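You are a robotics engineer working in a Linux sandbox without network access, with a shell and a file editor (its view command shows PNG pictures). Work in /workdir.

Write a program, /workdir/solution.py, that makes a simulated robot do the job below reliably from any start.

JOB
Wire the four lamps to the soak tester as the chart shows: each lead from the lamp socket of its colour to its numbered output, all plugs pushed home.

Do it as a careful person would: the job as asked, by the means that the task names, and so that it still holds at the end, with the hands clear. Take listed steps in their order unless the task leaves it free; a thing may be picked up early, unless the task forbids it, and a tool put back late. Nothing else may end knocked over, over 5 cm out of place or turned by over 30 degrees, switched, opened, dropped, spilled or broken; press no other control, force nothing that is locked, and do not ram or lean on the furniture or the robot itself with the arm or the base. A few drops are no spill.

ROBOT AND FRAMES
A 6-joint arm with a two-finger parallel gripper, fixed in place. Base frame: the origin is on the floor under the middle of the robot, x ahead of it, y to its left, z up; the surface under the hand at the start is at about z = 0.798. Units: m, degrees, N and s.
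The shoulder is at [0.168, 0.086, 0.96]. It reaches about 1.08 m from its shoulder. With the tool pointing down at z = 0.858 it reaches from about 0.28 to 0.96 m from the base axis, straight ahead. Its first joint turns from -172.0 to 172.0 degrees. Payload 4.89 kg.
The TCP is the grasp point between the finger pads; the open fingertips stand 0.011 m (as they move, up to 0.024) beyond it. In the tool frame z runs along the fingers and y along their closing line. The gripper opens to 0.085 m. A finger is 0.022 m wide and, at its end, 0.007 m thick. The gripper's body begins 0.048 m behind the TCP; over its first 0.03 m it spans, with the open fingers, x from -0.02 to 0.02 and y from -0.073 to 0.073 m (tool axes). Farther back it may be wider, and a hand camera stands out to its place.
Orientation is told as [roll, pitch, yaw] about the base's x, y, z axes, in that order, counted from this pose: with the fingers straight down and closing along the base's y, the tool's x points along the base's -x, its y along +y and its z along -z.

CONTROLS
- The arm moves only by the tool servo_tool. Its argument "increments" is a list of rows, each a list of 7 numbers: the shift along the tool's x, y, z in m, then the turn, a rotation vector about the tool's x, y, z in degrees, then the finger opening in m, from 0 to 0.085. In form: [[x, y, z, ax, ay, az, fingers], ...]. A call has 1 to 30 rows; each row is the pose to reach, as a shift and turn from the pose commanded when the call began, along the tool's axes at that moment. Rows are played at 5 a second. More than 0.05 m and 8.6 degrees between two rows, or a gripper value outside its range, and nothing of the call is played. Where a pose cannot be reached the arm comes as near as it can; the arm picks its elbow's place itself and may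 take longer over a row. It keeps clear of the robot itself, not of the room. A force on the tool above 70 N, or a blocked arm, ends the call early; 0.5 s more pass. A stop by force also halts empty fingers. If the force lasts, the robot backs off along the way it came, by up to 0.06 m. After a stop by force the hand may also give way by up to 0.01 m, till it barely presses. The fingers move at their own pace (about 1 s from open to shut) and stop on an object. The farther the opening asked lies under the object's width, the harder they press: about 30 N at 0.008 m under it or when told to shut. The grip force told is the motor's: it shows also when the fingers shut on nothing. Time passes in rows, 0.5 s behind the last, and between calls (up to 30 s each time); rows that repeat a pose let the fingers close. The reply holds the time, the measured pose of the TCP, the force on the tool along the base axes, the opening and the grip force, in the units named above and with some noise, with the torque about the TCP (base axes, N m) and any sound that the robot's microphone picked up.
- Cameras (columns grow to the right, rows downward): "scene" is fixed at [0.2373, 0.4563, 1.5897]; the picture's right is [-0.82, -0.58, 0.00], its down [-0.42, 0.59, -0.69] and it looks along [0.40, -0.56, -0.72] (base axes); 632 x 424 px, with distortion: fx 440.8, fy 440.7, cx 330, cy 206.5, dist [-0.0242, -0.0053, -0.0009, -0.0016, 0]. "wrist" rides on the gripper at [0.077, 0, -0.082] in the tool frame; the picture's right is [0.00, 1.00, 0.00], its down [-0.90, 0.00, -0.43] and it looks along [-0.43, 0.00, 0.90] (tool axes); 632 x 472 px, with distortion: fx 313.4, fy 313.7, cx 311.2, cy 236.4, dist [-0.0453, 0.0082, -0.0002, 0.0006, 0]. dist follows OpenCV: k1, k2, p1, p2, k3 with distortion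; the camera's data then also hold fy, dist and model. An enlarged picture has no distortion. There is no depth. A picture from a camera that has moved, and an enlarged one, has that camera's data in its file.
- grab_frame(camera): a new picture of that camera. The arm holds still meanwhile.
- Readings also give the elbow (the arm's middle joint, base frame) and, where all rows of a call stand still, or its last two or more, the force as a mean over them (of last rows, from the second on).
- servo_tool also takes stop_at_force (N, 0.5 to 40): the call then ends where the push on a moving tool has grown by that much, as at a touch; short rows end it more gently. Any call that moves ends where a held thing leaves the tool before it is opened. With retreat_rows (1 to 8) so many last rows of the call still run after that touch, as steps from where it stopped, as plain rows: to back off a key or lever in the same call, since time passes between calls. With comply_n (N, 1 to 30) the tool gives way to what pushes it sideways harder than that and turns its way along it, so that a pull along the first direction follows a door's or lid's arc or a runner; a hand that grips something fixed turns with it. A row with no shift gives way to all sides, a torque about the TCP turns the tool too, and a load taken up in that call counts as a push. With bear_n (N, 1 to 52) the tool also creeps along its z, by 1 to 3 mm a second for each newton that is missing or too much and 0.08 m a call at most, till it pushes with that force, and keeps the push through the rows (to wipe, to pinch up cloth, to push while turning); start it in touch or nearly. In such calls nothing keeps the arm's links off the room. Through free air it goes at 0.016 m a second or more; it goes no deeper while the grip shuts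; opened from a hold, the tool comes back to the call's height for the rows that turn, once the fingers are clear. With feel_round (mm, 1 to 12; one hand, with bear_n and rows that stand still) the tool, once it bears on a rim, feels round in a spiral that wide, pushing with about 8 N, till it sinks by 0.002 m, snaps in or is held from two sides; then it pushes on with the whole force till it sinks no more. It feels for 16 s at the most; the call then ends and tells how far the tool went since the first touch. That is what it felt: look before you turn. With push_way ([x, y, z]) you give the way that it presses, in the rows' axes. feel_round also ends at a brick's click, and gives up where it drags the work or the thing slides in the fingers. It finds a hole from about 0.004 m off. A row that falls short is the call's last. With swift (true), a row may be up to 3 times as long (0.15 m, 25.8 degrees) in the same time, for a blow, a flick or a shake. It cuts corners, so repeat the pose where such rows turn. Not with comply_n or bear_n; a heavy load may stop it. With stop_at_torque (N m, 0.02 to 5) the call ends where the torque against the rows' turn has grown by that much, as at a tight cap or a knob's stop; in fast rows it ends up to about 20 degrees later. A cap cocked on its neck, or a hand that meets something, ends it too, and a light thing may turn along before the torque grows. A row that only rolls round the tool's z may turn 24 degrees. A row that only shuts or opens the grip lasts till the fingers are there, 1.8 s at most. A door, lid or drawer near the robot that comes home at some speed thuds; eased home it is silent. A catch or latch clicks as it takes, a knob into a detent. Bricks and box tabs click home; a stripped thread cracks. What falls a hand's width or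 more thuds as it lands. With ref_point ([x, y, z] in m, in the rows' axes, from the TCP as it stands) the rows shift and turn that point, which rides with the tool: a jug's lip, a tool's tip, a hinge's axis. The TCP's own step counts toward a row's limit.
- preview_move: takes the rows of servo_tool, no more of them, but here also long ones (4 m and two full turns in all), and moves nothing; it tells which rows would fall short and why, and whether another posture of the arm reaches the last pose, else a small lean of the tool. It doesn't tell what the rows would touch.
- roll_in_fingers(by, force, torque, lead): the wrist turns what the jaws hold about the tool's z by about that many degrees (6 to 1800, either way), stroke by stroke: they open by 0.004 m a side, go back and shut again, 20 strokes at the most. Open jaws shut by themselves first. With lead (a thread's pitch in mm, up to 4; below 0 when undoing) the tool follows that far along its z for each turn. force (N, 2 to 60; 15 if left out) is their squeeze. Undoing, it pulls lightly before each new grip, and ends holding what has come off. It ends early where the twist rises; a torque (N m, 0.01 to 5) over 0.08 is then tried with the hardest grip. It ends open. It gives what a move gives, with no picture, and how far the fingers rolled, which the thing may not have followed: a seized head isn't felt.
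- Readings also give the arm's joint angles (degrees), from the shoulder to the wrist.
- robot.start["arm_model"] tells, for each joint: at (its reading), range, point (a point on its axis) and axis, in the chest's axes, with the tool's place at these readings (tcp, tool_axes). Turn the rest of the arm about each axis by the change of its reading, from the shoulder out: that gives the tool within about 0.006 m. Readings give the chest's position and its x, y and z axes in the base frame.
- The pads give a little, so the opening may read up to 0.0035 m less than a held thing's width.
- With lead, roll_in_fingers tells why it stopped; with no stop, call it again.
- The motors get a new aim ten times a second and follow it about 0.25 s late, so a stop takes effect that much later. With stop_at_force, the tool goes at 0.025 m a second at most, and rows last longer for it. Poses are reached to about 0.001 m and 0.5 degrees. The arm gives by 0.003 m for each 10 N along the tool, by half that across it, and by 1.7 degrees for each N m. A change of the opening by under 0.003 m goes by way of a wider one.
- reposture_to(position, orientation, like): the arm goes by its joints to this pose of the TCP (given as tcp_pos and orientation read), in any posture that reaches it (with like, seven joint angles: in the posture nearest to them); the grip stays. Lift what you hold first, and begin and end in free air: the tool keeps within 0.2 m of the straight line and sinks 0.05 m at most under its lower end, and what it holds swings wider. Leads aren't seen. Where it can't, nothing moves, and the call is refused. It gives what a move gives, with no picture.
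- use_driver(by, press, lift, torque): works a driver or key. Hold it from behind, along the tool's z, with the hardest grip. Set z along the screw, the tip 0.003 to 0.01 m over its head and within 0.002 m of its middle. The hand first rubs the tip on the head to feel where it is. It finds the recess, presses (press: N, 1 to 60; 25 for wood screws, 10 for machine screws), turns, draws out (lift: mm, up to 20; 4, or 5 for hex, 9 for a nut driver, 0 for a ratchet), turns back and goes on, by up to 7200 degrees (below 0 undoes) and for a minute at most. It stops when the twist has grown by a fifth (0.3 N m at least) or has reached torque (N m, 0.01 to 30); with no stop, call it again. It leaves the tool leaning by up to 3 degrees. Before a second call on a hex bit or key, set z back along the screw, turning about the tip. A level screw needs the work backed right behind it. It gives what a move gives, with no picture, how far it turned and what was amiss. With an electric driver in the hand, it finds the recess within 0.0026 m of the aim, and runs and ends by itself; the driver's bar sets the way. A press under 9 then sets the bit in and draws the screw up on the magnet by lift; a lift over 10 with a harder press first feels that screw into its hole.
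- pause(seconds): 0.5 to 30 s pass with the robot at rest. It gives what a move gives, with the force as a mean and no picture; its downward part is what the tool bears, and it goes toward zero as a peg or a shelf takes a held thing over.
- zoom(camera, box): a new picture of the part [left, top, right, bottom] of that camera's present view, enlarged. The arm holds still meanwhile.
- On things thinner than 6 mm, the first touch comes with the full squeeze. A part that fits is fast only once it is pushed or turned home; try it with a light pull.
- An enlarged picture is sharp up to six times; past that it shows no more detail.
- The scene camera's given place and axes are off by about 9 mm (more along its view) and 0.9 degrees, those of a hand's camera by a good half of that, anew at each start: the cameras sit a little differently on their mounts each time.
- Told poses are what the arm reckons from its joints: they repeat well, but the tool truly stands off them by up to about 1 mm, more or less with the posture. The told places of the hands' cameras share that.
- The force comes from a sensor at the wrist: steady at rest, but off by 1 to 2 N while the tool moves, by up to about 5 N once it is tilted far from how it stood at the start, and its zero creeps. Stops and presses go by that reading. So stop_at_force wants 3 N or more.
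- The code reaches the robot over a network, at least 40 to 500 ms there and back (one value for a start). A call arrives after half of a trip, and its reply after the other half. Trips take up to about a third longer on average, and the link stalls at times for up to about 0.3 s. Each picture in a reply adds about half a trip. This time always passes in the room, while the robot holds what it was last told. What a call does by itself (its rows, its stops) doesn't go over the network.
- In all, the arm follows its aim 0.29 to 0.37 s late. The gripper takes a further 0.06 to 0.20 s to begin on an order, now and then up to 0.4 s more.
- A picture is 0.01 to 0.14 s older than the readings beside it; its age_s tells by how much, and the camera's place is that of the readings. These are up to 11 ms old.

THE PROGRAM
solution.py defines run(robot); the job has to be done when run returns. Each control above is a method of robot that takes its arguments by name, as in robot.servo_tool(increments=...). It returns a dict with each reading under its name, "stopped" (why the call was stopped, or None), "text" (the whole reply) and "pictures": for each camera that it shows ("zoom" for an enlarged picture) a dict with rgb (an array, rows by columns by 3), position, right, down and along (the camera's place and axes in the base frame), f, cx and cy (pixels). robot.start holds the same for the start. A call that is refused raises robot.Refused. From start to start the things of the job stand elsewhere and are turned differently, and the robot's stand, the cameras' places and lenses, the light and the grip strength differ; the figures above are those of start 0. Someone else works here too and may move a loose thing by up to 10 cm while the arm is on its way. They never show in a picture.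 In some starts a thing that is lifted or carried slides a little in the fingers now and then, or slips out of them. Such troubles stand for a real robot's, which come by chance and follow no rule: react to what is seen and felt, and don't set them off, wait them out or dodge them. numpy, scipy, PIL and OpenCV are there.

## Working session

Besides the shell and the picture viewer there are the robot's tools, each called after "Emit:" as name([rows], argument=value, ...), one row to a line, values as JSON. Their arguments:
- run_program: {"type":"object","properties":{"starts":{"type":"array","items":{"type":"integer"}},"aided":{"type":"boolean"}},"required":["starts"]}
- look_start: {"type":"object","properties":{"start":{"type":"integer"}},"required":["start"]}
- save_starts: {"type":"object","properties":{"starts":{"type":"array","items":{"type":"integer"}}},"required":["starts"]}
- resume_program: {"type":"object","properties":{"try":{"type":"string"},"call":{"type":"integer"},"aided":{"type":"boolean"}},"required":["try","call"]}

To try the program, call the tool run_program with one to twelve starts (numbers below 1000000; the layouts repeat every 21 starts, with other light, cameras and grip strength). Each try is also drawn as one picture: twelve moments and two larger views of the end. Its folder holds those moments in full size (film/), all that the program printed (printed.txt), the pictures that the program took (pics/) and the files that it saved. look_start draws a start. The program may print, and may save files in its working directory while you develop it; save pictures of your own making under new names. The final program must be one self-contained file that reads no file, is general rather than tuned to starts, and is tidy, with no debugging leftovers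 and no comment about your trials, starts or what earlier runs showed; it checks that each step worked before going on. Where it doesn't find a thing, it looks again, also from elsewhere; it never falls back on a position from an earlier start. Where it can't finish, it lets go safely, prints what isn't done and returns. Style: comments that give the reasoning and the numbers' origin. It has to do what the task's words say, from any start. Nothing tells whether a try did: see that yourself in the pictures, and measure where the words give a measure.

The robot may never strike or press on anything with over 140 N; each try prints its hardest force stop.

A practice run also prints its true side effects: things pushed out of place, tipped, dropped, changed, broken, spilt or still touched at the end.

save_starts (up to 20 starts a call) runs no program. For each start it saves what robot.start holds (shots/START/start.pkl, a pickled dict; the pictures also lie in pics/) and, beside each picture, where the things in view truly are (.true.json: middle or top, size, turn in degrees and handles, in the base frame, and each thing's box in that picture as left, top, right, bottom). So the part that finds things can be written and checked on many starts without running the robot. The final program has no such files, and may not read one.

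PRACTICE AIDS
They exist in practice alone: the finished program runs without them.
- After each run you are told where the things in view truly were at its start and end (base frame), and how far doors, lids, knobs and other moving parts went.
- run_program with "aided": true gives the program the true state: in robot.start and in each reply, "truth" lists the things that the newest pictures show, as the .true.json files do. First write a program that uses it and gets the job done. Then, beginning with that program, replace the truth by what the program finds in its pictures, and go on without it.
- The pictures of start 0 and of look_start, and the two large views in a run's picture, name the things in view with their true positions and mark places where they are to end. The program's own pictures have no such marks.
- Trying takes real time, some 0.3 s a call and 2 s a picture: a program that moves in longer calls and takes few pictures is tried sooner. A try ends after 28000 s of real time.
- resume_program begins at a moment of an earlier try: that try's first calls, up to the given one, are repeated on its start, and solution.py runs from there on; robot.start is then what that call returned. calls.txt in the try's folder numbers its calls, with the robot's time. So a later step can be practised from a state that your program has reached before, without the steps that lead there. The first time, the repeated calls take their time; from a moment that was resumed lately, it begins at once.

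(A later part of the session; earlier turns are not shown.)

```bash
cd /workdir; cat src/d_plug.py
```

```text
# ---------------------------------------------------------------- plugs in pictures

class Plug:
    """A plug's centre and the direction of its pin; `support` is the share of
    its outline that a picture confirmed."""

    def __init__(self, centre, pin, support=0.0):
        self.centre, self.pin, self.support = np.array(centre, float), unit(pin), support

    def along(self, distance):
        return self.centre + self.pin * distance

    @property
    def tip(self):
        return self.along(PLUG_HALF + PIN)

    def seen_from(self, p, r):
        """The plug in the axes of a frame."""
        return Plug(r.T @ (self.centre - p), r.T @ self.pin, self.support)

    def placed(self, p, r):
        return Plug(p + r @ self.centre, r @ self.pin, self.support)


def outline(plug, eye):
    """Points on the outline of the plug's coloured part as seen from the eye, a
    direction along the outline and one out of it at each, and the part they are on."""
    sight = eye - plug.centre
    axial = sight @ plug.pin
    near = unit(sight - axial * plug.pin)
    side = np.cross(plug.pin, near)
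    graze = np.arccos(min(0.9, PLUG_R / (sight @ near)))
    points, tangents, outward, parts = [], [], [], []
    for part, sign in enumerate((-1, 1)):
        out = near * np.cos(graze) + sign * side * np.sin(graze)
        for s in np.linspace(-0.85, 0.85, 16) * PLUG_HALF:
            points.append(plug.along(s) + PLUG_R * out)
            tangents.append(plug.pin), outward.append(out), parts.append(part)
    # At an end that faces the eye the far rim is the outline, less what the pin or
    # sleeve hides; at the other end it is the near rim.
    for part, sign, hidden in ((2, 1, 0.0036), (3, -1, 0.0054)):
        facing = sign * axial > PLUG_HALF
        for lateral in np.linspace(-0.88, 0.88, 14):
            if not facing or abs(lateral) * PLUG_R > hidden:
                depth = np.sqrt(1 - lateral ** 2) * (-1 if facing else 1)
                points.append(plug.along(sign * PLUG_HALF) + PLUG_R * (near * depth + side * lateral))
                tangents.append(side * depth - near * lateral)
                outward.append(sign * plug.pin + 0.3 * (near * depth + side * lateral))
                parts.append(part)
    return np.array(points), np.array(tangents), np.array(outward), np.array(parts)


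def fit_plug(views, colour, plug, reach=0.003, slack=(0.006, 12.0)):
    """Move a guess of the plug until its outline lies on the colour's edges in the
    pictures.  `reach` is how far edges are sought; `slack` (m, degrees) is the doubt
    in the guess, which holds what the pictures cannot tell."""
    first = plug
    sideways = unit(np.cross(plug.pin, np.eye(3)[np.abs(plug.pin).argmin()]))
    tilts = np.array([sideways, np.cross(plug.pin, sideways)])
    # Pictures from different postures disagree by up to 1 mm, and a white lamp eats into the
    # outline.  So each may shift and widen it a little, unless it is the only one.
    own_doubts = [5e-4, 5e-4, 3e-4] if len(views) > 1 else [1e-6] * 3
    doubts = [slack[0]] * 3 + [np.radians(slack[1])] * 2 + own_doubts * len(views)
    prior, x = np.diag(1 / np.array(doubts)), np.zeros(len(doubts))
    for span in np.geomspace(reach, 0.0007, 6):
        plug = Plug(first.centre + x[:3], first.pin + x[3:5] @ tilts)
        design, errors, found, scatter = [], [], [], []
        for view, own in zip(views, np.eye(len(views))):
            points, tangents, outward, parts = outline(plug, view.p)
            pixels, scale = view.project(points), view.scale(plug.centre)
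            normals = unit(view.project(points + 1e-4 * tangents) - pixels)[:, ::-1] * [1, -1]
            normals *= np.sign(((view.project(points + 1e-4 * outward) - pixels) * normals).sum(1))[:, None]
            offsets = np.linspace(-1, 1, 31) * max(span * scale, 3.0)
            own_rates = np.kron(own, np.c_[normals, np.ones(len(normals))]) * scale
            steps = (own_rates @ x[5:])[:, None] + offsets
            profiles = view.read(colour, pixels[:, None] + normals[:, None] * steps[..., None])
            edge, fall = falling_edge(np.nan_to_num(profiles), offsets)
            good = (fall > 0.1) & np.isfinite(profiles).all(1) & (profiles[:, :16].max(1) > PURE[colour])
            lever = (points - plug.centre) @ plug.pin
            moves = [np.tile(axis, (len(points), 1)) for axis in np.eye(3)] + [np.outer(lever, t) for t in tilts]
            rates = np.array([((view.project(points + 1e-4 * m) - pixels) * normals).sum(1) / 1e-4 for m in moves]).T
            rates = np.c_[rates, own_rates]
            noise = 0.5 + 6e-5 * scale  # pixels: the grain, and the plug's rounded edges
            design.append(rates[good] / noise), errors.append(edge[good] / noise)
            scatter.append(np.full(good.sum(), max(1.0, 0.3 * span * scale / noise)))
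            close = good & (np.abs(edge) < 2 * noise)
            found.append([close[parts == part].mean() for part in range(4)])
        design, errors, scatter = np.vstack(design), np.concatenate(errors), np.concatenate(scatter)
        step = np.zeros(len(x))
        for _ in range(4):
            weight = 1 / np.sqrt(1 + ((errors - design @ step) / scatter) ** 2) / scatter
            step = np.linalg.lstsq(np.vstack([design * weight[:, None], prior]),
                                   np.r_[errors * weight, -prior @ x], rcond=None)[0]
        x = x + step
    return Plug(first.centre + x[:3], first.pin + x[3:5] @ tilts, float(np.mean(found)))


def fit_held(view, colour, plug):
    """The gripped plug, which may have slid or turned between the pads; None if it is not
    to be seen.  The pads shade its sides, so its two ends are used: their places tell the
    slide, their distance apart the depth, and the curves of their rims the tilt."""
    near = unit(np.cross(plug.pin, np.cross(view.p - plug.centre, plug.pin)))
    side = np.cross(plug.pin, near)
    steps = np.linspace(-0.032, 0.032, 321)
    line = plug.centre + PLUG_R * near + steps[:, None] * plug.pin
    purity = np.median([view.sample(colour, line + t * side, 0.0) for t in (-0.002, 0, 0.002)], axis=0)
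    # In the hand's shadow the colour is less pure than in the open.
    runs, _ = label(purity > np.clip(0.5 * np.percentile(purity, 80), 0.08, 0.8 * PURE[colour]))
    body = steps[runs == 1 + np.bincount(runs, minlength=2)[1:].argmax()]
    if not 0.017 < len(body) * 2e-4 < 0.033:
        return None
    plug = Plug(plug.along(body.mean()), plug.pin)
    offsets = np.linspace(-0.002, 0.002, 61)
    flanks = [falling_edge(np.mean([view.sample(colour, plug.along(s) + sign * side * (PLUG_R + offsets[:, None]), 0.0)
                                    for s in (-0.0118, 0.011, 0.0118)], axis=0), offsets)[0] for sign in (1, -1)]
    plug = Plug(plug.centre + side * (flanks[0] - flanks[1]) / 2, plug.pin)
    lateral = np.linspace(-0.85, 0.85, 11)[:, None]

    def rims(x):
        centre, pin = plug.along(x[0]) + x[1] * near, turn(side * x[2]) @ plug.pin
        arc = np.cross(side, pin) * np.sqrt(1 - lateral ** 2)
        # The colour seems to reach 0.2 mm past each end.  The eye sees the far rim of a face
        # that is turned to it; at the back, the foot of the sleeve (radius 4.75 mm) hides that.
        front, back = (centre + sign * (PLUG_HALF + 0.0002) * pin for sign in (1, -1))
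        facing = (view.p - back) @ pin < 0
        return view.project(np.vstack([
            front + PLUG_R * (side * lateral - arc * np.sign((view.p - front) @ pin)),
            back + 0.00475 * side * lateral + (0.00475 * arc if facing else np.cross(side, pin) * np.sqrt(
                PLUG_R ** 2 - (0.00475 * lateral) ** 2))]))

    x, scale = np.zeros(3), view.scale(plug.centre)
    ahead = unit(view.project(plug.tip) - view.project(plug.centre)) * np.repeat([1, -1], 11)[:, None]
    for span in (0.004, 0.0015):
        offsets = np.linspace(-span, span, 61) * scale
        edge, fall = falling_edge(view.read(colour, rims(x)[:, None] + ahead[:, None] * offsets[:, None], 0.0), offsets)
        seen = rims(x) + ahead * edge[:, None]
        x = least_squares(lambda x: np.r_[((rims(x) - seen) * ahead).sum(1) * (fall > 0.05) / (1.2e-4 * scale),
                                          x[1] / 0.003, x[2] / 8], x, loss="soft_l1", x_scale=[1e-3, 1e-3, 3]).x
    return Plug(plug.along(x[0]) + x[1] * near, turn(side * x[2]) @ plug.pin)


def likeness(view, colour, centres, pins):
    """How much the picture looks like a plug at each centre and pin direction:
    colour on the body and none beside it, a dark sleeve, then the cord.  1 is best."""
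    side = unit(np.cross(pins, view.p - centres) + 1e-9)

    def spots(places):
        s, t = np.array(places).T[:, None, :, None] * 1e-3
        return centres[:, None] + pins[:, None] * s + side[:, None] * t

    def coloured(places):
        return np.clip(view.sample(colour, spots(places), 0.0) / PURE[colour] * 2 - 1.5, 0, 1)

    body = [(s, t) for s in (-10, -5, 0, 5, 10) for t in (-5.5, 0, 5.5)]
    beside = [(s, t) for s in (-9, 0, 9) for t in (-10, 10)] + [(19, -5), (19, 5), (20, 0)]
    sleeve = [(-19, 0), (-21, 0)]
    dark = view.sample("grey", spots(sleeve), 255.0).mean(1) / (view.sample("grey", spots(body), 0.0).mean(1) + 1)
    cord = coloured([(-28, t) for t in (-3, -1.5, 0, 1.5, 3)]).max(1)
    return (0.6 * coloured(body).mean(1) - 0.5 * coloured(beside).mean(1) - 0.15 * coloured(sleeve).mean(1)
            + 0.3 * np.clip((0.8 - dark) / 0.3, 0, 1) + 0.1 * cord)


PIN_TRIES = np.array([[np.cos(a) * np.cos(dip), np.sin(a) * np.cos(dip), -np.sin(dip)]
                      for dip, count in ((0, 36), (0.5, 24), (1.0, 16), (1.4, 6), (-0.5, 16))
                      for a in np.arange(count) * 2 * np.pi / count])


def thick_spots(view, colour):
    """The middles of coloured patches thicker than a cord, and their half-widths."""
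    depth = cv2.distanceTransform(view.mask(colour), cv2.DIST_L2, cv2.DIST_MASK_PRECISE)
    peaks = (depth >= cv2.dilate(depth, np.ones((7, 7))) - 0.5) & (depth >= 3.0)
    count, labels, _, centres = cv2.connectedComponentsWithStats(peaks.astype(np.uint8))
    return [(centres[i], float(depth[labels == i].max())) for i in range(1, count)]


def plug_at(views, colour, guesses):
    """The plug that best explains the pictures near one of the guessed centres, or None."""

    def alike(centres, pins):
        return np.mean([likeness(view, colour, centres, pins) for view in views], axis=0)

    def best_of(places):
        centres, pins = np.repeat(places, len(PIN_TRIES), axis=0), np.tile(PIN_TRIES, (len(places), 1))
        scores = alike(centres, pins) - 0.06 * np.abs(pins[:, 2])  # of two that look alike, the flatter one
        return Plug(centres[scores.argmax()], pins[scores.argmax()], scores.max())

    pin = best_of(guesses).pin
    plug = best_of(np.array([c + pin * s for c in guesses for s in np.linspace(-0.006, 0.006, 7)]))
    if plug.support < 0.5:
        return None
    plug = fit_plug(views, colour, fit_plug(views, colour, plug))
    return plug if plug.support > 0.5 and alike(plug.centre[None], plug.pin[None])[0] > 0.62 else None


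def in_line(view, ray, plugs, within=0.012):
    return any(np.linalg.norm(np.cross(plug.centre - view.p, ray)) < within for plug in plugs)


def find_plugs(view, colour, fixture, known=()):
    """The plugs of a colour that lie on or near the table and the fixture, but for the known ones."""
    plugs = []
    for pixel, half_width in sorted(thick_spots(view, colour), key=lambda spot: -spot[1]):
        ray = view.rays(pixel)[0]
        rest = fixture.resting_place(view.p, ray, PLUG_R)
        ratio = half_width / (PLUG_R * view.scale(rest))
        if not 0.68 < ratio < 1.6 or in_line(view, ray, [*plugs, *known]):
            continue
        # One that looks too large for that place is nearer, held up by its cord.
        guesses = [rest] + [view.p + (rest - view.p) / ratio] * int(ratio > 1.08)
        plug = plug_at([view], colour, np.array(guesses))
        if plug is not None:
            plugs.append(plug)
    return plugs


def settle(plug, view, fixture):
    """One picture tells a plug's height and tilt poorly: seen square on, its rounded ends make it
    seem to dip by up to 16 degrees.  If it may be lying flat on the surface under it, it is taken to."""
    ray = unit(plug.centre - view.p)
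    centre = fixture.resting_place(view.p, ray, PLUG_R)
    surface = fixture.height(centre)
    centre = view.p + ray * (surface + PLUG_R - view.p[2]) / ray[2]
    pin = unit(plug.pin - ray * plug.pin[2] / ray[2])
    distance = np.linalg.norm(centre - view.p)
    doubt = 1.2 / (2 * PLUG_R * view.scale(centre))  # a little over a pixel of the plug's width
    flat = np.all(fixture.height([centre + 0.006 * pin, centre - 0.008 * pin]) == surface)
    near = np.linalg.norm(centre - plug.centre) < 0.003 + 1.8 * doubt * distance
    if flat and near and -0.3 - 4 * doubt < plug.pin[2] < 0.14 + 4 * doubt:
        return Plug(centre, pin, plug.support)
    return plug


def stands_home(view, colour, mouth):
    """Whether a plug is seen to be home in the socket.  Then its colour ends 26 mm over the
    socket and the black sleeve begins; a plug that has not snapped in stands 4 mm higher."""
    near = level(view.p - mouth)
    side = np.cross(UP, near)

    def spots(radius, heights):
        return np.array([mouth + radius * (near * np.cos(a) + side * np.sin(a)) + z * UP
                         for z in heights for a in (-0.5, 0.0, 0.5)])

    body, sleeve = spots(PLUG_R, (0.020, 0.022, 0.024)), spots(0.00475, (0.028, 0.0295))
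    dark = view.sample("grey", sleeve, 255.0) < 0.75 * np.median(view.sample("grey", body, 0.0))
    return (np.mean(view.sample(colour, body, 0.0) > 0.8 * PURE[colour]) > 0.7
            and np.mean(dark & (view.sample(colour, sleeve, 1.0) < 0.8 * PURE[colour])) > 0.6)


# ---------------------------------------------------------------- cords in pictures

def cord_points(view, fixture, plugs):
    """Points of all that is coloured but these plugs, taken to be cords lying flat."""
    mask = np.max([view.mask(colour, 0.8) for colour in COLOURS], axis=0)
    for plug in plugs:
        hull = cv2.convexHull(view.project(outline(plug, view.p)[0]).round().astype(np.int32))
        cv2.fillPoly(mask, [hull], 0)
        cv2.polylines(mask, [hull], True, 0, int(4 + 0.003 * view.scale(plug.centre)))
    step = max(1, int(0.001 * view.scale(view.p + 0.2 * view.r[:, 2])))
    pixels = np.argwhere(mask[::step, ::step])[:, ::-1] * step
    if not len(pixels):
        return np.zeros((0, 3))
    rays = view.rays(pixels)
    rays = rays[rays[:, 2] < -0.3]
    points = np.zeros_like(rays)
    for surface in fixture.pose[2] + np.array([TABLE_Z, RIM_Z, STRIP_Z]):  # the highest hit counts
        hits = view.p + rays * (surface + CORD_R - view.p[2]) / rays[:, 2:]
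        lands = fixture.height(hits) > surface - 0.004
        points[lands] = hits[lands]
    return points
```

```bash
cd /workdir; cat src/b_arm.py; cat dev/debug.py dev/conf.py dev/e15.py dev/ev.sh dev/pics.py dev/lib.py dev/ed.py
```

```text
# ---------------------------------------------------------------- the arm

class Kinematics:
    """The arm's model, used to see beforehand whether a move can be made."""

    def __init__(self, start):
        model = start["arm_model"]
        self.used = [i for i, axis in enumerate(model["axis"]) if np.any(axis)]
        chest, axes = np.array(start["chest position"]), np.array(start["chest axes"])
        self.at = np.array(model["at"])[self.used]
        self.low, self.high = np.array(model["range"])[self.used].T
        self.points = chest + np.array(model["point"])[self.used] @ axes
        self.axes = unit(np.array(model["axis"])[self.used] @ axes)
        self.tcp = chest + np.array(model["tcp"]) @ axes
        self.tool = Rotation.from_matrix((np.array(model["tool_axes"]) @ axes).T).as_matrix()

    def forward(self, q):
        """TCP, tool axes, and each joint's point and axis at joint angles q."""
        rot, shift = np.eye(3), np.zeros(3)
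        points, axes = np.empty((6, 3)), np.empty((6, 3))
        for i, step in enumerate(turn(self.axes * (q - self.at)[:, None])):
            points[i], axes[i] = rot @ self.points[i] + shift, rot @ self.axes[i]
            rot = rot @ step
            shift = points[i] - rot @ self.points[i]
        return rot @ self.tcp + shift, rot @ self.tool, points, axes

    def follow(self, q, position, rot):
        """Joint angles for a pose, reached from q; None if it is too near a limit."""
        q = np.array(q, float)
        least = 0.0 if self.margin(q) > 0 else self.margin(q) - 1  # an arm at a limit may leave it
        for _ in range(40):
            p, r, points, axes = self.forward(q)
            error = np.r_[position - p, np.radians(turn_of(rot @ r.T))]
            if np.abs(error).max() < 5e-4:
                return q if self.margin(q) > least else None
            jacobian = np.vstack([np.cross(axes, p - points).T, axes.T])
            step = jacobian.T @ np.linalg.solve(jacobian @ jacobian.T + 1e-4 * np.eye(6), error)
            q += np.degrees(step) * min(1.0, 0.4 / np.abs(step).max())
        return None

    def margin(self, q):
        """Degrees to spare.  The model is good to 6 mm only, so the elbow stays 18 degrees
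        bent; the wrist stays 20 degrees off its singular posture.  The last two terms keep
        the upper arm off the robot's body, whose outline was mapped with preview_move."""
        return min((q - self.low).min() - 6, (self.high - q).min() - 6, q[2] - 18, q[4] - 20, 160 - q[4],
                   q[0] + 105.5 + 0.6 * max(0.0, q[1] - 22), q[1] + 14 + 0.55 * max(0.0, 48 - q[0]))

    def solve(self, position, rot):
        """Joint angles for a pose in the posture of the start, whatever the way there."""
        wrist = position - 0.24 * rot[:, 2] - self.points[0]
        bearing = np.degrees(np.arctan2(wrist[1], wrist[0]) - np.arcsin(
            min(0.9, 0.134 / np.hypot(wrist[0], wrist[1]))))  # 0.134: the wrist's side offset
        q = np.array([bearing, 20.0, 90.0, 110.0, 90.0, 0.0])
        _, r, _, axes = self.forward(q)
        twist = turn_of(turn_onto(rot[:, 2], r[:, 2]) @ rot @ r.T) @ axes[5]
        for spin in (twist, twist - 360 * np.sign(twist)):
            q[5] = spin
            found = self.follow(q, position, rot) if abs(spin) < 230 else None
            if found is not None and self.margin(found) > 0:
                return found
        return None

    def balls(self, q):
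        """Balls (x, y, z, radius) round the forearm's end and the wrist joints."""
        _, _, points, axes = self.forward(q)
        elbow, first, second, third = points[2:]
        forearm = [first + 0.3 * (elbow - first), first, first + 0.35 * (first - second)]
        wrist = [(first + second) / 2, second, second + 0.2 * (second - third),
                 (second + third) / 2, third, third - 0.02 * axes[5], third + 0.05 * axes[5]]
        return np.c_[forearm + wrist, [0.075] * len(forearm) + [0.052] * len(wrist)]


@functools.lru_cache
def hand_balls(opening):
    """Balls (x, y, z, radius) in tool axes that fill the hand and its camera,
    after the given finger sizes and pictures of the linkage."""
    half = opening / 2
    balls = [[0, 0, -0.095, 0.042], [0, 0, -0.13, 0.042], [0, 0, -0.16, 0.042],
             [0, 0, -0.07, 0.026], [-0.04, 0, -0.115, 0.018],
             [0.082, 0, -0.093, 0.021], [0.055, 0, -0.11, 0.015]]
    for side in (-1, 1):
        for x in (-0.009, 0.0, 0.009):
            balls += [[x, side * (half + y), TIP_Z - 0.002, 0.002] for y in (0.002, 0.005)]
            balls += [[x * 0.8, side * (half + 0.004), TIP_Z - z, 0.004] for z in (0.009, 0.018)]
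        for x in (-0.006, 0.006):
            balls += [[x, side * (half + 0.006), -0.004, 0.006],
                      [x, side * (half + 0.011), -0.019, 0.008],
                      [x, side * (half + 0.025), -0.028, 0.008],
                      [x * 2, side * (half / 2 + 0.012), -0.042, 0.009]]
        balls += [[0, side * (half * 0.75 + 0.034), -0.041, 0.01],
                  [0, side * (half * 0.5 + 0.044), -0.055, 0.01],
                  [0, side * (half * 0.2 + 0.056), -0.07, 0.011],
                  [0, side * 0.044, -0.078, 0.012]]
    return np.array(balls, float)


class Arm:
    """Moves the tool.  Rows count from the commanded pose, so that is kept here."""

    ROW_M, ROW_DEG, ROWS = 0.049, 8.4, 30  # just under servo_tool's limits

    def __init__(self, robot):
        self.robot = robot
        self.model = Kinematics(robot.start)
        self.sounds = Counter()  # how often each sound was heard
        self.take(robot.start)
        self.aim_p, self.aim_r = self.p, self.r
        self.opening = min(robot.start["width"], 0.085)

    def take(self, reply):
        self.p = np.array(reply["tcp_pos"])
        self.r = Rotation.from_euler("xyz", reply["orientation"], degrees=True).as_matrix() @ TOOL_DOWN
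        self.q = np.array(reply["joint angles"])[self.model.used]
        self.force = np.array(reply.get("mean force", reply["contact_force"]))
        self.width, self.time = reply["width"], reply["time_s"]
        self.stopped = reply["stopped"]
        for line in re.findall(r"heard: (.*)", reply["text"]):
            self.sounds.update(re.findall(r"snap|pop", line))

    def row(self, p, r):
        return [*map(float, self.aim_r.T @ (p - self.aim_p)), *map(float, turn_of(self.aim_r.T @ r)),
                float(self.opening)]

    def allows(self, poses):
        """Ask the robot whether it can follow the poses; the model does not show its stand."""
        stride = -(-len(poses) // self.ROWS)
        rows = np.array([self.row(p, r) for p, r in poses[::-stride][::-1]])
        for last, spin in zip(rows[:, 3:6], rows[1:, 3:6]):
            if np.linalg.norm(spin - last) > 180:  # go on turning the same way past half a turn
                spin *= 1 - 360 / np.linalg.norm(spin)
        return "would fall short" not in self.robot.preview_move(increments=rows.tolist())

    def play(self, poses, **options):
        """Run the poses as rows; False if the robot ended them early."""
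        while poses:
            rows = []
            for p, r in poses[:self.ROWS]:
                if rows and np.linalg.norm(rows[-1][3:6]) > 150:  # rotation vectors wrap at 180
                    break
                rows.append(self.row(p, r))
            reply = self.robot.servo_tool(increments=rows, **options)
            self.take(reply)
            if self.stopped or "out of reach" in reply["text"]:
                self.aim_p, self.aim_r = self.p, self.r
                self.stopped = self.stopped or "out of reach"
                return False
            self.aim_p, self.aim_r = poses[len(rows) - 1]
            poses = poses[len(rows):]
        return True

    def rows(self, stations, point=np.zeros(3), step=ROW_M, start=None):
        """Poses that take a point of the tool along straight lines.  A station is
        (place, tool axes) or (place, tool axes, step)."""
        last_p, last_r = start or (self.aim_p, self.aim_r)
        poses = []
        for station in stations:
            place, rot = station[:2]
            origin, spin = last_p + last_r @ point, turn_of(last_r.T @ rot)
            angle = np.linalg.norm(spin)
            length = np.linalg.norm(place - origin) + np.radians(angle) * np.linalg.norm(point)
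            count = int(np.ceil(max(length / (station[2:] or [step])[0], angle / self.ROW_DEG, 1e-6)))
            for t in np.arange(1, count + 1) / count:
                r = last_r @ turn(spin * t)
                poses.append((origin + (place - origin) * t - r @ point, r))
            last_p, last_r = poses[-1]
        return poses

    def joints_along(self, poses, q=None):
        """The joint angles at each pose, or None if the arm cannot follow them."""
        q, found = self.q if q is None else q, []
        for p, r in poses:
            q = self.model.follow(q, p, r)
            if q is None:
                return None
            found.append(q)
        return found

    def move(self, stations, point=np.zeros(3), step=ROW_M, rest=0):
        poses = self.rows(stations, point, step)
        if not self.play(poses + poses[-1:] * rest):
            raise Trouble(f"a move ended early: {self.stopped}")

    def feel(self, p, r, force):
        """Go slowly towards a pose; whether the tool met something on the way."""
        poses = self.rows([(p, r)], step=0.005)
        return not self.play(poses + poses[-1:] * 2, stop_at_force=force)

    def glide(self, places, point, step=0.04):
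        """Take a point of the tool through places without setting a hanging lead swinging:
        the path is averaged twice over the swing's period of 0.9 s, which is 4.5 rows."""
        path = np.array([p for p, _ in self.rows([(place, self.aim_r) for place in places], point, step)])
        period = np.array([0.25, 1, 1, 1, 1, 0.25]) / 4.5
        steps = convolve(np.diff(path, axis=0, prepend=[self.aim_p]), np.convolve(period, period)[:, None])
        self.move([(p, self.aim_r) for p in self.aim_p + np.cumsum(steps, axis=0)])

    def rest(self, seconds):
        self.take(self.robot.pause(seconds=seconds))

    def grip(self, opening):
        self.opening = opening
        self.play([(self.aim_p, self.aim_r)])

    def swing(self, p, r, start=None, q=None):
        """Stations to a pose.  They turn the tool the way the joints allow, which
        may be the long way round, and bow in where the line leaves the reach."""
        from_p, from_r = start or (self.aim_p, self.aim_r)
        q = self.q if q is None else q
        goal = self.model.solve(p, r)
        if goal is None:
            return None
        options = [[(p, r)]]
        middle = [self.model.forward(q + (goal - q) * t)[:2] for t in (0.25, 0.5, 0.75)]
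        options.append([(from_p + (p - from_p) * t, m[1]) for t, m in zip((0.25, 0.5, 0.75), middle)]
                       + [(p, r)])
        options.append([(np.maximum(m[0], [-9, -9, min(from_p[2], p[2])]), m[1]) for m in middle]
                       + [(p, r)])
        for stations in options:
            if self.joints_along(self.rows(stations, start=(from_p, from_r)), q) is not None:
                return stations
        return None


# ======== development tracing (not part of the final program)
import time as _time
np.set_printoptions(precision=3, suppress=True, linewidth=200)
_S = {"t": 0.0, "pics": 0, "calls": 0, "job": None, "t0": _time.time()}
def log(*a):
    _print(f"[{_S['t']:.0f}s c{_S['calls']} p{_S['pics']}]", *[round(x, 4) if isinstance(x, float) else x for x in a], file=_LOG, flush=True)
import builtins as _b
_print = _b.print; _LOG = open("log.txt", "w")
def print(*a): log("PRINT", *a); _S["last"] = a
class _Robot:
    def __init__(self, robot): self._r = robot; self.start = robot.start; self.Refused = robot.Refused
    def __getattr__(self, name):
        def call(**kw):
            reply = getattr(self._r, name)(**kw)
            _S["reply"] = reply if name != "preview_move" else _S.get("reply"); _S["calls"] += 1; _S["t"] = reply.get("time_s", _S["t"]); _S["pics"] += len(reply.get("pictures") or {})
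            if reply.get("stopped"): log("STOP", reply["stopped"])
            if "out of reach" in reply["text"]: log("REACH", [l for l in reply["text"].splitlines() if "reach" in l])
            if "would fall short" in reply: log("PREVIEW", reply["would fall short"][:150])
            for line in reply["text"].splitlines():
                if any(w in line for w in ("sound", "click", "thud", "heard")): log("SOUND", line[:200])
            return reply
        return call
def _show(x):
    f = _S["job"].fixture
    if isinstance(x, Grip): return f"Grip(c={f.local(x.plug.centre)} pin={x.plug.pin @ f.r} cost={x.cost:.1f} held={x.held.centre*1e3} {np.degrees(np.arccos(x.held.pin[2])):.0f})"
    if isinstance(x, Plug): return f"Plug(c={f.local(x.centre)} pin={x.pin @ f.r} s={x.support:.2f})"
    if isinstance(x, np.ndarray) and x.size > 9 or isinstance(x, View) or callable(x): return "."
    if isinstance(x, (list, tuple)): return "[" + " ".join(_show(y) for y in x) + "]"
    return str(x)
def truth_of(colour):
    f = _S["job"].fixture; out = []
    for t in _S["reply"].get("truth", []):
        c = f.local(t["centre"]) if "centre" in t else None
        if colour + " plug" in t["name"] and abs(c[1]) < 0.26 and np.linalg.norm(SOCKETS + [0, 0, 0.013] - c, axis=1).min() > 0.008:
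            out.append(f"TRUE c={c} yaw={(t['yaw'] - 90 - f.pose[3]) % 360:.0f} tilt={t['tilt']}")
    return out
def truth_near(c):
    f = _S["job"].fixture
    return [f"TRUE c={f.local(t['centre'])} yaw={(t['yaw'] - 90 - f.pose[3]) % 180:.0f} tilt={t['tilt']}" for t in _S["reply"].get("truth", []) if "plug" in t["name"] and np.linalg.norm(t["centre"] - c) < 0.03]
def _trace(name, result=False):
    inner = getattr(Job, name)
    def outer(self, *a, **k):
        _S["job"] = self
        if not result: log(">", name, *[_show(x) for x in a])
        out = inner(self, *a, **k)
        if result: log("<", name, _show(out))
        return out
    setattr(Job, name, outer)
for _n in TRACE_IN: _trace(_n)
for _n in TRACE_OUT: _trace(_n, True)
_read = Job.read
def _read2(self, v):
    _S["job"] = self
    log("CAL", list(np.round(self.fixture.pose, 5).tolist()), list(np.round(self.camera.mount_error, 5).tolist()), self.camera.cast.tolist())
    _read(self, v)
    log("CHART", self.wiring, self.fixture.local(self.bench.chart.origin), np.degrees(np.arcsin(self.bench.chart.r[:, 0] @ self.fixture.x)))
Job.read = _read2
_run = run
def run(robot):
    try: _run(_Robot(robot))
    finally: log("END real", round(_time.time() - _S["t0"])); _print(*_S.get("last", ""))


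TRACE_IN = ["wire", "pick", "take", "lay", "plug_in", "unplug", "set_down", "press_home", "move_by_cord", "lay_out", "inspect", "fetch_from_lamps"]
TRACE_OUT = ["hanging"]
Job.TIME_LIMIT = 1800


_landing = Job.landing
ARCS = (Job.ARC, ((0.25, 0.200, 30), (0.5, 0.195, 26), (0.75, 0.19, 14)))
def landing2(self, socket, side, tries):
    k = int(abs(self.start["tcp_pos"][0]) * 1e4) + socket // 2
    if tries: self.ARC = ARCS[0]; return _landing(self, socket, side, tries)
    ly = min(LAMP_Y, key=lambda y: abs(y - SOCKETS[socket, 1])); near = (SOCKETS[socket, 1] - ly) * side > 0
    aside = (0.022, 0.003, -0.018)[k % 3]; self.ARC = ARCS[k // 3 % 2]
    log("VARIANT", socket, side, int(near), aside, k // 3 % 2)
    return self.fixture.at([-0.095 if near else -0.105, ly + side * aside, STRIP_Z])
Job.landing = landing2
#!/bin/bash
# ev.sh run from to : condensed events
awk -v a=$2 -v b=$3 '{t=substr($1,2)+0; if ($1 ~ /^\[[0-9]+s$/ && t>=a && t<=b) print}' /workdir/runs/$1/log.txt | grep -vE "$4] push|] ring|] table|> take|heard: snap$|] inspect|< hanging" | sed -E 's/ +/ /g; s/\[ /[/g; s/ \]/]/g; s/held=[^)]*\] /sl/; s/Plug//g; s/TRUE //g; s/\(the readings.*//' | cut -c1-${5:-170}
exec(open('/workdir/dev/lib.py').read())
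# pics.py RUN cols scale n n n ...   (or RUN:n)
d=sys.argv[1]; cols=int(sys.argv[2]); sc=float(sys.argv[3]); ims=[];lab=[]
for a in sys.argv[4:]:
    dd,n=(a.split(':') if ':' in a else (d,a))
    R=Run(dd); ims.append(cv2.imread(R.files[int(n)-1])); lab.append(a)
mont(ims,'/workdir/tmp/m.png',cols,lab,sc)
import pickle,time,json,glob,sys,os
for f in sorted(glob.glob('/workdir/src/*.py')): exec(compile(open(f).read(),f,'exec'))
np.set_printoptions(precision=4,suppress=True,linewidth=170)
sys.path.insert(0,'/workdir/dev')
from mont import mont
def L(f): return pickle.load(open(f,'rb'))
def LP(f):
    P=json.load(open(f[:-4]+'.json')); P['rgb']=cv2.imread(f[:-4]+'.png')[:,:,::-1]; return P
def draw(im,view,plug,c=(0,255,0),s=1):
    pts=outline(plug,view.p)[0]
    for u in (view.project(pts)+.5)*s-.5: cv2.circle(im,(int(u[0]*16),int(u[1]*16)),10,c,-1,cv2.LINE_AA,4)
    u=(view.project(plug.tip)+.5)*s-.5; cv2.circle(im,(int(u[0]),int(u[1])),2,(0,0,255),-1)
def bgr(v): return np.ascontiguousarray(np.clip(v.rgb[:,:,::-1],0,255)).astype(np.uint8)
def SV(i,cam):
    P=L(f'shots/{i}/start.pkl')['pictures'][cam]; return View(P,colour_cast(P))
import re
def logfile(d): return (glob.glob(d+'/log.txt')+glob.glob(d+'/*/log.txt')+[d+'/printed.txt'])[0]
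class Run:
    def __init__(s,d):
        s.d='/workdir/runs/'+d if not d.startswith('/') else d
        l=[x for x in open(logfile(s.d)) if ' CAL ' in x][-1]
        a=[np.array(eval(x)) for x in re.findall(r'\[[^\[\]]*,[^\[\]]*\]',l)]
        s.fx=Fixture(a[0]); s.me=a[1]; s.cast=a[2]
        s.files=sorted(glob.glob(s.d+'/pics/*.png'),key=lambda f:(int(os.path.basename(f).split('_')[0]),f))[2:]
    def p(s,n):
        "n-th picture the program took (1-based, as in the log)"
        return View(LP(s.files[n-1]),s.cast,s.me)
def sub(f,a,b,n=1):
    s=open(f).read(); assert s.count(a)>=1,(f,a); assert n==0 or s.count(a)==n,(f,a,s.count(a)); open(f,'w').write(s.replace(a,b))
def cut(f,a,b,new=''):
    s=open(f).read(); i=s.index(a); j=s.index(b,i) if b else len(s); open(f,'w').write(s[:i]+new+s[j:])
A,B,C,D,E,F,G=['/workdir/src/'+n for n in ('a_head.py','b_arm.py','c_view.py','d_plug.py','e_chart.py','f_plan.py','g_job.py')]
```

```bash
cd /workdir; cat src/c_view.py src/e_chart.py
```

```text
# ---------------------------------------------------------------- pictures

def colour_cast(picture):
    """A camera's tint, from the greys that make up most of the room."""
    pixels = cv2.GaussianBlur(np.asarray(picture["rgb"], np.float32), (0, 0), 1.5).reshape(-1, 3)
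    grey = pixels.mean(1)
    plain = (grey > 70) & (pixels.max(1) < 245) & (np.ptp(pixels, axis=1) < 0.25 * grey)
    return np.median(pixels[plain] / grey[plain, None], axis=0) if plain.any() else np.ones(3)


class View:
    """A picture with its camera, in the base frame."""

    def __init__(self, picture, cast=np.ones(3), mount_error=np.zeros(6)):
        self.rgb = (np.asarray(picture["rgb"]) / cast).astype(np.float32)
        self.told_p = np.array(picture["position"], float)
        self.told_r = Rotation.from_matrix(
            np.c_[picture["right"], picture["down"], picture["along"]]).as_matrix()
        self.f = np.array([picture["f"], picture.get("fy") or picture["f"]], float)
        self.centre = np.array([picture["cx"], picture["cy"]], float)
        self.dist = np.array(picture.get("dist", np.zeros(5)), float)
        self.size = np.array(self.rgb.shape[1::-1])
        self.maps = {}
        self.correct(mount_error)

    def correct(self, mount_error):
        """Apply the camera's shift (m) and turn (degrees) on its mount."""
        self.p = self.told_p + self.told_r @ mount_error[:3]
        self.r = self.told_r @ turn(mount_error[3:])

    def project(self, points):
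        local = (np.asarray(points) - self.p) @ self.r
        # Points behind or far beside the camera are kept outside the picture.
        x, y = np.moveaxis(np.clip(local[..., :2] / np.maximum(local[..., 2:], 1e-6), -1.8, 1.8), -1, 0)
        k1, k2, p1, p2, k3 = self.dist
        r2 = x * x + y * y
        gain = 1 + r2 * (k1 + r2 * (k2 + r2 * k3))
        return self.centre + self.f * np.stack([x * gain + 2 * p1 * x * y + p2 * (r2 + 2 * x * x),
                                                y * gain + p1 * (r2 + 2 * y * y) + 2 * p2 * x * y], -1)

    def rays(self, pixels):
        flat = (np.asarray(pixels, float).reshape(-1, 1, 2) - self.centre) / self.f
        flat = cv2.undistortPoints(flat, np.eye(3), self.dist).reshape(-1, 2)
        return unit(np.c_[flat, np.ones(len(flat))]) @ self.r.T

    def scale(self, point):
        """Pixels per metre at a point."""
        return self.f[0] / max((point - self.p) @ self.r[:, 2], 1e-3)

    def shows(self, points, border=3):
        pixels = self.project(points)
        return np.all((pixels > border) & (pixels < self.size - border), axis=-1)

    def map(self, name):
        """'grey' is the brightness.  'orange' and 'blue' tell how pure that colour
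        is, whatever the light: about 0.4 on the leads, under 0.1 on the bench."""
        if name not in self.maps:
            red, green, blue = np.moveaxis(cv2.GaussianBlur(self.rgb, (0, 0), 0.6), -1, 0)
            light = np.minimum(red + green + blue + 25, 450)  # capped, for whitish highlights
            if name == "grey":
                self.maps[name] = (red + green + blue) / 3
            elif name == "orange":  # the second term rules out the clamps' red
                self.maps[name] = np.minimum(red - blue, 5 * (green - blue)) / light
            else:
                self.maps[name] = (blue - red) / light
        return self.maps[name]

    def mask(self, colour, strictness=1.0):
        return (self.map(colour) > strictness * PURE[colour]).astype(np.uint8)

    def read(self, name, pixels, outside=np.nan):
        return map_coordinates(self.map(name), [pixels[..., 1], pixels[..., 0]], order=1, cval=outside)

    def sample(self, name, points, outside=np.nan):
        return self.read(name, self.project(points), outside)


PURE = {"orange": 0.24, "blue": 0.21}  # about half-way between a lead and its background
COLOURS = ("orange", "blue")  # of the lamp sockets, alternating from lamp A on


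class Camera:
    """The hand camera."""

    def __init__(self, robot, arm):
        self.robot, self.arm = robot, arm
        picture = robot.start["pictures"]["wrist"]
        self.cast, self.mount_error = colour_cast(picture), np.zeros(6)
        self.lens = View(picture)  # moved into tool axes, it tells where things will appear
        self.lens.told_p, self.lens.told_r = arm.r.T @ (self.lens.p - arm.p), arm.r.T @ self.lens.r
        self.lens.correct(self.mount_error)

    def look(self):
        return View(self.robot.grab_frame(camera="wrist")["pictures"]["wrist"], self.cast, self.mount_error)

    def zoom(self, point, radius):
        """An enlarged picture that shows at least this far round a point."""
        self.lens.correct(self.mount_error)
        local, size = self.arm.r.T @ (point - self.arm.p), self.lens.size
        share = np.clip(2 * radius * self.lens.scale(local) / size[1], 1 / 6, 1)  # sharp up to six times
        corner = np.clip(self.lens.project(local) - share * size / 2, 0, (1 - share) * size)
        reply = self.robot.zoom(camera="wrist", box=[int(v) for v in (*corner, *(corner + share * size))])
        return View(reply["pictures"]["zoom"], self.cast, self.mount_error)

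    def pose_for(self, target, heading, slant, distance):
        """The tool pose that looks at a target along a heading, `slant` degrees off the
        vertical.  It appears 15 degrees above the picture's middle, clear of the fingers."""
        side = np.cross(UP, heading)
        rot = turn(side * (10.5 - slant)) @ np.c_[heading, side, UP] @ TOOL_DOWN
        eye = target + distance * turn(-side * slant) @ UP
        return eye - rot @ self.lens.p, rot


def falling_edge(profiles, offsets):
    """Where each profile falls most steeply, and by how much it falls there."""
    slope = -gaussian_filter1d(profiles, 2.0, axis=-1, order=1, mode="nearest")
    index = np.arange(slope.shape[-1])
    near = np.abs(index - slope.argmax(-1)[..., None]) <= 6
    weight = np.clip(slope - 0.5 * slope.max(-1, keepdims=True), 0, None) * near
    return (weight * offsets).sum(-1) / (weight.sum(-1) + 1e-12), (slope * near).sum(-1)


# ---------------------------------------------------------------- the fixture

class Fixture:
    """The lamp board's place: its origin and its turn about the vertical."""

    def __init__(self, pose):
        self.pose = np.array(pose, float)  # x, y, z, degrees
        self.r = turn(UP * self.pose[3])
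        self.x, self.y = self.r[:, 0], self.r[:, 1]
        self.sockets = self.at(SOCKETS)

    def at(self, local):
        return self.pose[:3] + np.asarray(local, float) @ self.r.T

    def local(self, points):
        return (np.asarray(points) - self.pose[:3]) @ self.r

    def heading(self, degrees):
        return self.r @ turn(UP * degrees)[:, 0]

    def height(self, points):
        """Height of the table or fixture under the points."""
        x, y, _ = np.moveaxis(self.local(points)[..., None, :], -1, 0)
        over = (x > SOLIDS[:, 0]) & (x < SOLIDS[:, 1]) & (y > SOLIDS[:, 2]) & (y < SOLIDS[:, 3])
        return self.pose[2] + np.where(over, SOLIDS[:, 4], TABLE_Z).max(-1)

    def distance(self, points):
        """Distance of the points from table and fixture, below 0 inside."""
        x, y, z = np.moveaxis(self.local(points)[..., None, :], -1, 0)
        out = np.stack([np.maximum(SOLIDS[:, 0] - x, x - SOLIDS[:, 1]),
                        np.maximum(SOLIDS[:, 2] - y, y - SOLIDS[:, 3]), z - SOLIDS[:, 4]])
        return (np.linalg.norm(np.maximum(out, 0), axis=0) + np.minimum(out.max(0), 0)).min(-1)

    def resting_place(self, origin, ray, radius):
        """Where on a ray a round thing of this radius would lie."""
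        far = (self.pose[2] + TABLE_Z + radius - origin[2]) / min(ray[2], -0.2)
        points = origin + np.linspace(0.3, 1, 150)[:, None] * far * ray
        down = points[:, 2] - radius <= self.height(points)
        return points[down.argmax() if down.any() else -1]


CIRCLE = np.array([[np.cos(a), np.sin(a), 0] for a in np.arange(48) * np.pi / 24])


def ring_profile(view, index, points):
    """A reading that is high on socket ring `index` and about 0.4 lower round it."""
    if index < 8:
        return view.sample(COLOURS[index % 2], points)
    return -0.4 * np.log(view.sample("grey", points) + 10)


def find_ring(view, index, guess, search):
    """The centre of a socket's ring near the guess and in the plane of the guess,
    or None.  A third of the ring may be hidden."""
    radius = RING_R[index]
    grid = np.linspace(-search, search, 2 * int(search / 0.0015) + 3)
    tries = guess + np.array([[x, y, 0] for x in grid for y in grid])
    step = (ring_profile(view, index, tries[:, None] + CIRCLE[::2] * (radius - 0.002))
            - ring_profile(view, index, tries[:, None] + CIRCLE[::2] * (radius + 0.002)))
    centre = tries[np.clip(np.nan_to_num(step), -0.2, 0.2).mean(1).argmax()]
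    offsets = np.linspace(-0.0025, 0.0025, 31)
    for _ in range(2):
        profiles = ring_profile(view, index, centre + CIRCLE[:, None] * (radius + offsets)[:, None])
        edge, fall = falling_edge(np.nan_to_num(profiles), offsets)
        good = (fall > 0.08) & np.isfinite(profiles).all(1)
        design = np.c_[CIRCLE[:, :2], np.ones(len(CIRCLE))]
        for limit in (0.0015, 0.0008, 0.0005):
            if good.sum() < 30:
                return None
            fit = np.linalg.lstsq(design[good], edge[good], rcond=None)[0]
            good &= np.abs(edge - design @ fit) < limit
        centre = centre + [fit[0], fit[1], 0]
    return centre if good.sum() >= 30 and abs(fit[2]) < 0.0012 else None


def ring_spots(view, colour, height):
    """Where patches the size of a lamp socket's ring lie, taken to be at this height."""
    spots = [np.full(3, np.inf)]
    for strictness in (1.0, 0.7, 0.45):  # glare and blur make some rings pale
        _, _, stats, centres = cv2.connectedComponentsWithStats(view.mask(colour, strictness))
        for (_, _, width, tall, pixels), ray in zip(stats[1:], view.rays(centres)[1:]):
            place = view.p + ray * (height - view.p[2]) / min(ray[2], -0.1)
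            area = pixels / view.scale(place) ** 2 * (ray @ view.r[:, 2]) / max(-ray[2], 0.1)
            # A ring's face measures 5.3 square centimetres.
            if (2.5e-4 < area < 12e-4 and pixels > 0.35 * width * tall
                    and np.linalg.norm(spots - place, axis=1).min() > 0.012):
                spots.append(place)
    return np.array(spots[1:]).reshape(-1, 3)


def find_fixture(view, height):
    """Look for the row of eight coloured rings in a picture.  Gives the fixture
    and how many rings agree.  `height` needs to be right to about 5 cm only."""
    spots = [ring_spots(view, colour, height) for colour in COLOURS]
    best = (0, 0.0, None)
    for orange in spots[0]:
        for blue in spots[1]:
            gap = np.linalg.norm(orange - blue)
            if not 0.8 * PITCH < gap < 1.2 * PITCH:
                continue
            for first, second in [(i, i + s) for i in (0, 2, 4, 6) for s in (1, -1) if i + s >= 0]:
                columns, places = [first, second], [orange, blue]
                for column in sorted(set(range(8)) - {first, second}, key=lambda c: abs(c - first)):
                    slope, start = np.polyfit(columns, places, 1)
                    miss = np.linalg.norm(spots[column % 2] - start - slope * column, axis=1)
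                    if miss.min() < 0.011:
                        columns.append(column)
                        places.append(spots[column % 2][miss.argmin()])
                if len(columns) < max(4, best[0]):
                    continue
                # The pitch as it appears tells the true height of the row.
                slope, start = np.polyfit(columns, places, 1)
                origin = view.p + (start + 3.5 * slope - view.p) * PITCH / np.linalg.norm(slope)
                fixture = Fixture([*origin, np.degrees(np.arctan2(slope[0], -slope[1]))])
                # The pale tester, not the dark board, must lie 8 cm behind the row.
                between = np.array([[x, y + 0.03, 0.0048] for x in (0.075, 0.085) for y in COLUMN_Y[1:]])
                pale = np.mean(view.sample("grey", fixture.at(between), 0.0)
                               - view.sample("grey", fixture.at(between * [0.45, 1, 0]), 0.0))
                if (len(columns), pale) > best[:2] and pale > 15:
                    best = (len(columns), pale, fixture)
    return best[2], best[0]


def calibrate(views, fixture, mount_error):
    """Fit the fixture's place and the hand camera's mounting error to the socket
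    rings in pictures from several sides.  Also gives the misfit in pixels."""
    fit = None
    for search in (0.012, 0.003):
        seen = []
        for view in views:
            view.correct(mount_error)
            rings = [(i, find_ring(view, i, fixture.sockets[i], search)) for i in range(16)]
            rings = [(i, view.project(ring)) for i, ring in rings if ring is not None]
            if len(rings) >= 4:
                seen.append((view, [i for i, _ in rings], np.array([pixel for _, pixel in rings])))
        if len(seen) < min(3, len(views)):
            raise Trouble("too few socket rings in view")

        def misfit(x):
            sockets = Fixture(x[:4]).sockets
            parts = [0.2 * x[4:] / [0.005, 0.005, 0.005, 0.6, 0.6, 0.6]]  # the stated mounting errors
            for view, which, pixels in seen:
                view.correct(x[4:])
                parts.append((view.project(sockets[which]) - pixels).ravel())
            return np.concatenate(parts)

        fit = least_squares(misfit, np.r_[fixture.pose, mount_error], loss="soft_l1", f_scale=0.4,
                            x_scale=[1e-3] * 3 + [0.2] + [1e-3] * 3 + [0.2] * 3)
        fixture, mount_error = Fixture(fit.x[:4]), fit.x[4:]
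    for view in views:
        view.correct(mount_error)
    return fixture, mount_error, float(np.median(np.abs(fit.fun[6:])))


# ---------------------------------------------------------------- the chart

class Chart:
    """The wiring chart: an A3 card that stands on the table and leans back.  Its
    axes run to the right and up the card from the middle of its lower edge."""

    WIDTH, TALL, SLOPE = 0.42, 0.297, 56.0
    # Middles of its coloured fields, triangulated: lamp A orange, lamp A blue, lamp B ...
    FIELDS = np.array([[u, 0.188 - 0.0413 * row, 0] for row in range(4) for u in (-0.027, 0.130)])

    def __init__(self, fixture, pose):
        self.origin = fixture.at([pose[0], pose[1], TABLE_Z])
        back = fixture.heading(pose[2])
        right = np.cross(back, UP)
        up = turn(right * self.SLOPE) @ back
        self.r = np.c_[right, up, np.cross(right, up)]

    def at(self, local):
        return self.origin + local @ self.r.T

    def distance(self, points):
        """Distance from the card and the room behind it."""
        u, v, front = np.moveaxis((points - self.origin) @ self.r, -1, 0)
        return np.linalg.norm(np.maximum([np.abs(u) - self.WIDTH / 2, v - self.TALL, front], 0), axis=0)


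def find_chart(view, fixture):
    """The chart, and the rays to the middles of its eight fields."""
    pixels = np.zeros((8, 2))
    for first, colour in enumerate(COLOURS):
        shapes, _ = cv2.findContours(view.mask(colour, 0.7), cv2.RETR_EXTERNAL, cv2.CHAIN_APPROX_SIMPLE)
        fields = [cv2.moments(cv2.convexHull(shape)) for shape in shapes
                  if cv2.contourArea(shape) > max(150, 0.8 * cv2.contourArea(cv2.convexHull(shape)))]
        fields = sorted(fields, key=lambda m: -m["m00"])[:4]
        if len(fields) < 4:
            raise Trouble("the chart's fields are not all in view")
        middles = np.array([[m["m10"] / m["m00"], m["m01"] / m["m00"]] for m in fields])
        pixels[first::2] = middles[np.argsort(-view.rays(middles)[:, 2])]
    fit = least_squares(lambda pose: (view.project(Chart(fixture, pose).at(Chart.FIELDS)) - pixels).ravel(),
                        [0.17, 0.0, 0.0], x_scale=[0.01, 0.01, 3.0])
    chart = Chart(fixture, fit.x)
    if np.abs(fit.fun).max() > 0.012 * view.scale(chart.origin):  # under a third of a row
        raise Trouble("the coloured fields in view do not form the chart")
    return chart, view.rays(pixels)


def figure(view, centre, right, up, half_width, half_height):
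    """A flat patch of the world as seen from straight ahead, two pixels to the millimetre."""
    u, v = np.meshgrid(np.arange(-half_width, half_width, 5e-4), np.arange(half_height, -half_height, -5e-4))
    patch = view.sample("grey", centre + u[..., None] * right + v[..., None] * up, 0.0)
    return cv2.GaussianBlur(patch.astype(np.float32), (0, 0), 1.2)


def read_chart(chart_view, plate_view, fixture):
    """The chart, and for each lamp socket the tester's socket that it names.  The chart's
    white figures are matched with the black ones on the plate behind the outputs."""
    chart, rays = find_chart(chart_view, fixture)
    right, up, normal = chart.r.T
    middles = chart_view.p + rays * ((chart.origin - chart_view.p) @ normal / (rays @ normal))[:, None]
    numbers = [figure(plate_view, fixture.at([0.108, y, 0.026]), -fixture.y, UP, 0.022, 0.023) for y in COLUMN_Y]
    match = np.zeros((8, 8))
    for size in (0.8, 0.87, 0.94, 1.01):  # the chart's figures are about a tenth smaller
        for lamp, middle in enumerate(middles):
            written = -figure(chart_view, middle, right * size, up * size, 0.015, 0.0165)
            match[lamp] = np.maximum(match[lamp], [cv2.matchTemplate(number, written, cv2.TM_CCOEFF_NORMED).max()
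                                                   for number in numbers])
    _, outputs = linear_sum_assignment(-match)
    if match[range(8), outputs].min() < 0.7 or (match.argmax(1) != outputs).sum() > 1:
        raise Trouble("the chart's figures are not clear")
    return chart, [8 + int(output) for output in outputs]
```

```bash
cd /workdir; ls runs | tail -14; ls runs/023_start2 runs/023_start2/film; cat runs/023_start2/printed.txt | tail -40; cat shots/0/pics/*scene*.true.json 2>/dev/null | head -c 5000
```

```text
022_start3
022_start4
023_start0
023_start10
023_start11
023_start13
023_start16
023_start17
023_start18
023_start2
023_start3
023_start4
023_start5
023_start9
runs/023_start2:
calls.txt
film
film.png
log.txt
pics
printed.txt
solution.py

runs/023_start2/film:
00_0s.png
01_42s.png
02_71s.png
03_112s.png
04_164s.png
05_232s.png
06_291s.png
07_412s.png
08_574s.png
09_755s.png
10_840s.png
11_950s.png
All eight leads are plugged in as the chart shows.
{"time_s": 0.0, "things": [{"name": "orange test lead", "centre": [0.624, 0.036, 0.743], "corners": [[0.749, 0.029, 0.747], [0.749, 0.029, 0.747], [0.498, 0.027, 0.747], [0.498, 0.027, 0.747]], "top_z": 0.747, "box": [261, 261, 345, 314]}, {"name": "orange plug", "centre": [0.477, 0.023, 0.747], "size": [0.015, 0.015, 0.046], "yaw": -79.0, "tilt": 90, "foot_top_z": [0.739, 0.756], "box": [345, 312, 365, 323]}, {"name": "orange plug", "centre": [0.77, 0.027, 0.747], "size": [0.015, 0.015, 0.046], "yaw": -95.0, "tilt": 90, "foot_top_z": [0.739, 0.756], "box": [248, 251, 261, 263]}, {"name": "blue test lead", "centre": [0.605, -0.558, 0.743], "corners": [[0.731, -0.563, 0.747], [0.731, -0.563, 0.747], [0.479, -0.552, 0.747], [0.479, -0.552, 0.747]], "top_z": 0.747, "box": [404, 151, 460, 174]}, {"name": "blue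 plug", "centre": [0.458, -0.551, 0.747], "size": [0.015, 0.015, 0.046], "yaw": -93.0, "tilt": 90, "foot_top_z": [0.739, 0.756], "box": [461, 174, 473, 179]}, {"name": "orange test lead", "centre": [0.532, 0.064, 0.743], "corners": [[0.655, 0.066, 0.747], [0.655, 0.066, 0.747], [0.409, 0.061, 0.747], [0.409, 0.061, 0.747]], "top_z": 0.747, "box": [280, 290, 372, 347]}, {"name": "orange plug", "centre": [0.388, 0.059, 0.747], "size": [0.015, 0.015, 0.046], "yaw": -87.0, "tilt": 90, "foot_top_z": [0.739, 0.756], "box": [372, 346, 392, 358]}, {"name": "orange plug", "centre": [0.676, 0.067, 0.747], "size": [0.015, 0.015, 0.046], "yaw": -89.0, "tilt": 90, "foot_top_z": [0.739, 0.756], "box": [265, 281, 281, 292]}, {"name": "blue test lead", "centre": [0.663, -0.628, 0.743], "corners": [[0.785, -0.642, 0.747], [0.541, -0.612, 0.747], [0.541, -0.612, 0.747], [0.785, -0.642, 0.747]], "top_z": 0.747, "box": [387, 124, 450, 157]}, {"name": "blue plug", "centre": [0.52, -0.609, 0.747], "size": [0.015, 0.015, 0.046], "yaw": -97.0, "tilt": 90, "foot_top_z": [0.739, 0.756], "box": [450, 155, 463, 164]}, {"name": "blue plug", "centre": [0.806, -0.644, 0.747], "size": [0.015, 0.015, 0.046], "yaw": -95.0, "tilt": 90, "foot_top_z": [0.739, 0.756], "box": [376, 119, 387, 126]}, {"name": "orange test lead", "centre": [0.54, 0.122, 0.743], "corners": [[0.666, 0.126, 0.747], [0.666, 0.126, 0.747], [0.415, 0.116, 0.747], [0.415, 0.116, 0.747]], "top_z": 0.747, "box": [259, 307, 355, 367]}, {"name": "orange plug", "centre": [0.394, 0.115, 0.747], "size": [0.015, 0.015, 0.046], "yaw": -88.0, "tilt": 90, "foot_top_z": [0.739, 0.756], "box": [355, 364, 375, 379]}, {"name": "orange plug", "centre": [0.687, 0.127, 0.747], "size": [0.015, 0.015, 0.046], "yaw": -88.0, "tilt": 90, "foot_top_z": [0.739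, 0.756], "box": [244, 297, 260, 308]}, {"name": "blue test lead", "centre": [0.571, -0.627, 0.745], "corners": [[0.688, -0.586, 0.747], [0.688, -0.586, 0.747], [0.447, -0.643, 0.747], [0.447, -0.643, 0.747]], "top_z": 0.747, "box": [405, 143, 483, 163]}, {"name": "blue plug", "centre": [0.426, -0.644, 0.747], "size": [0.015, 0.015, 0.046], "yaw": -88.0, "tilt": 90, "foot_top_z": [0.737, 0.758], "box": [483, 161, 498, 169]}]}
```

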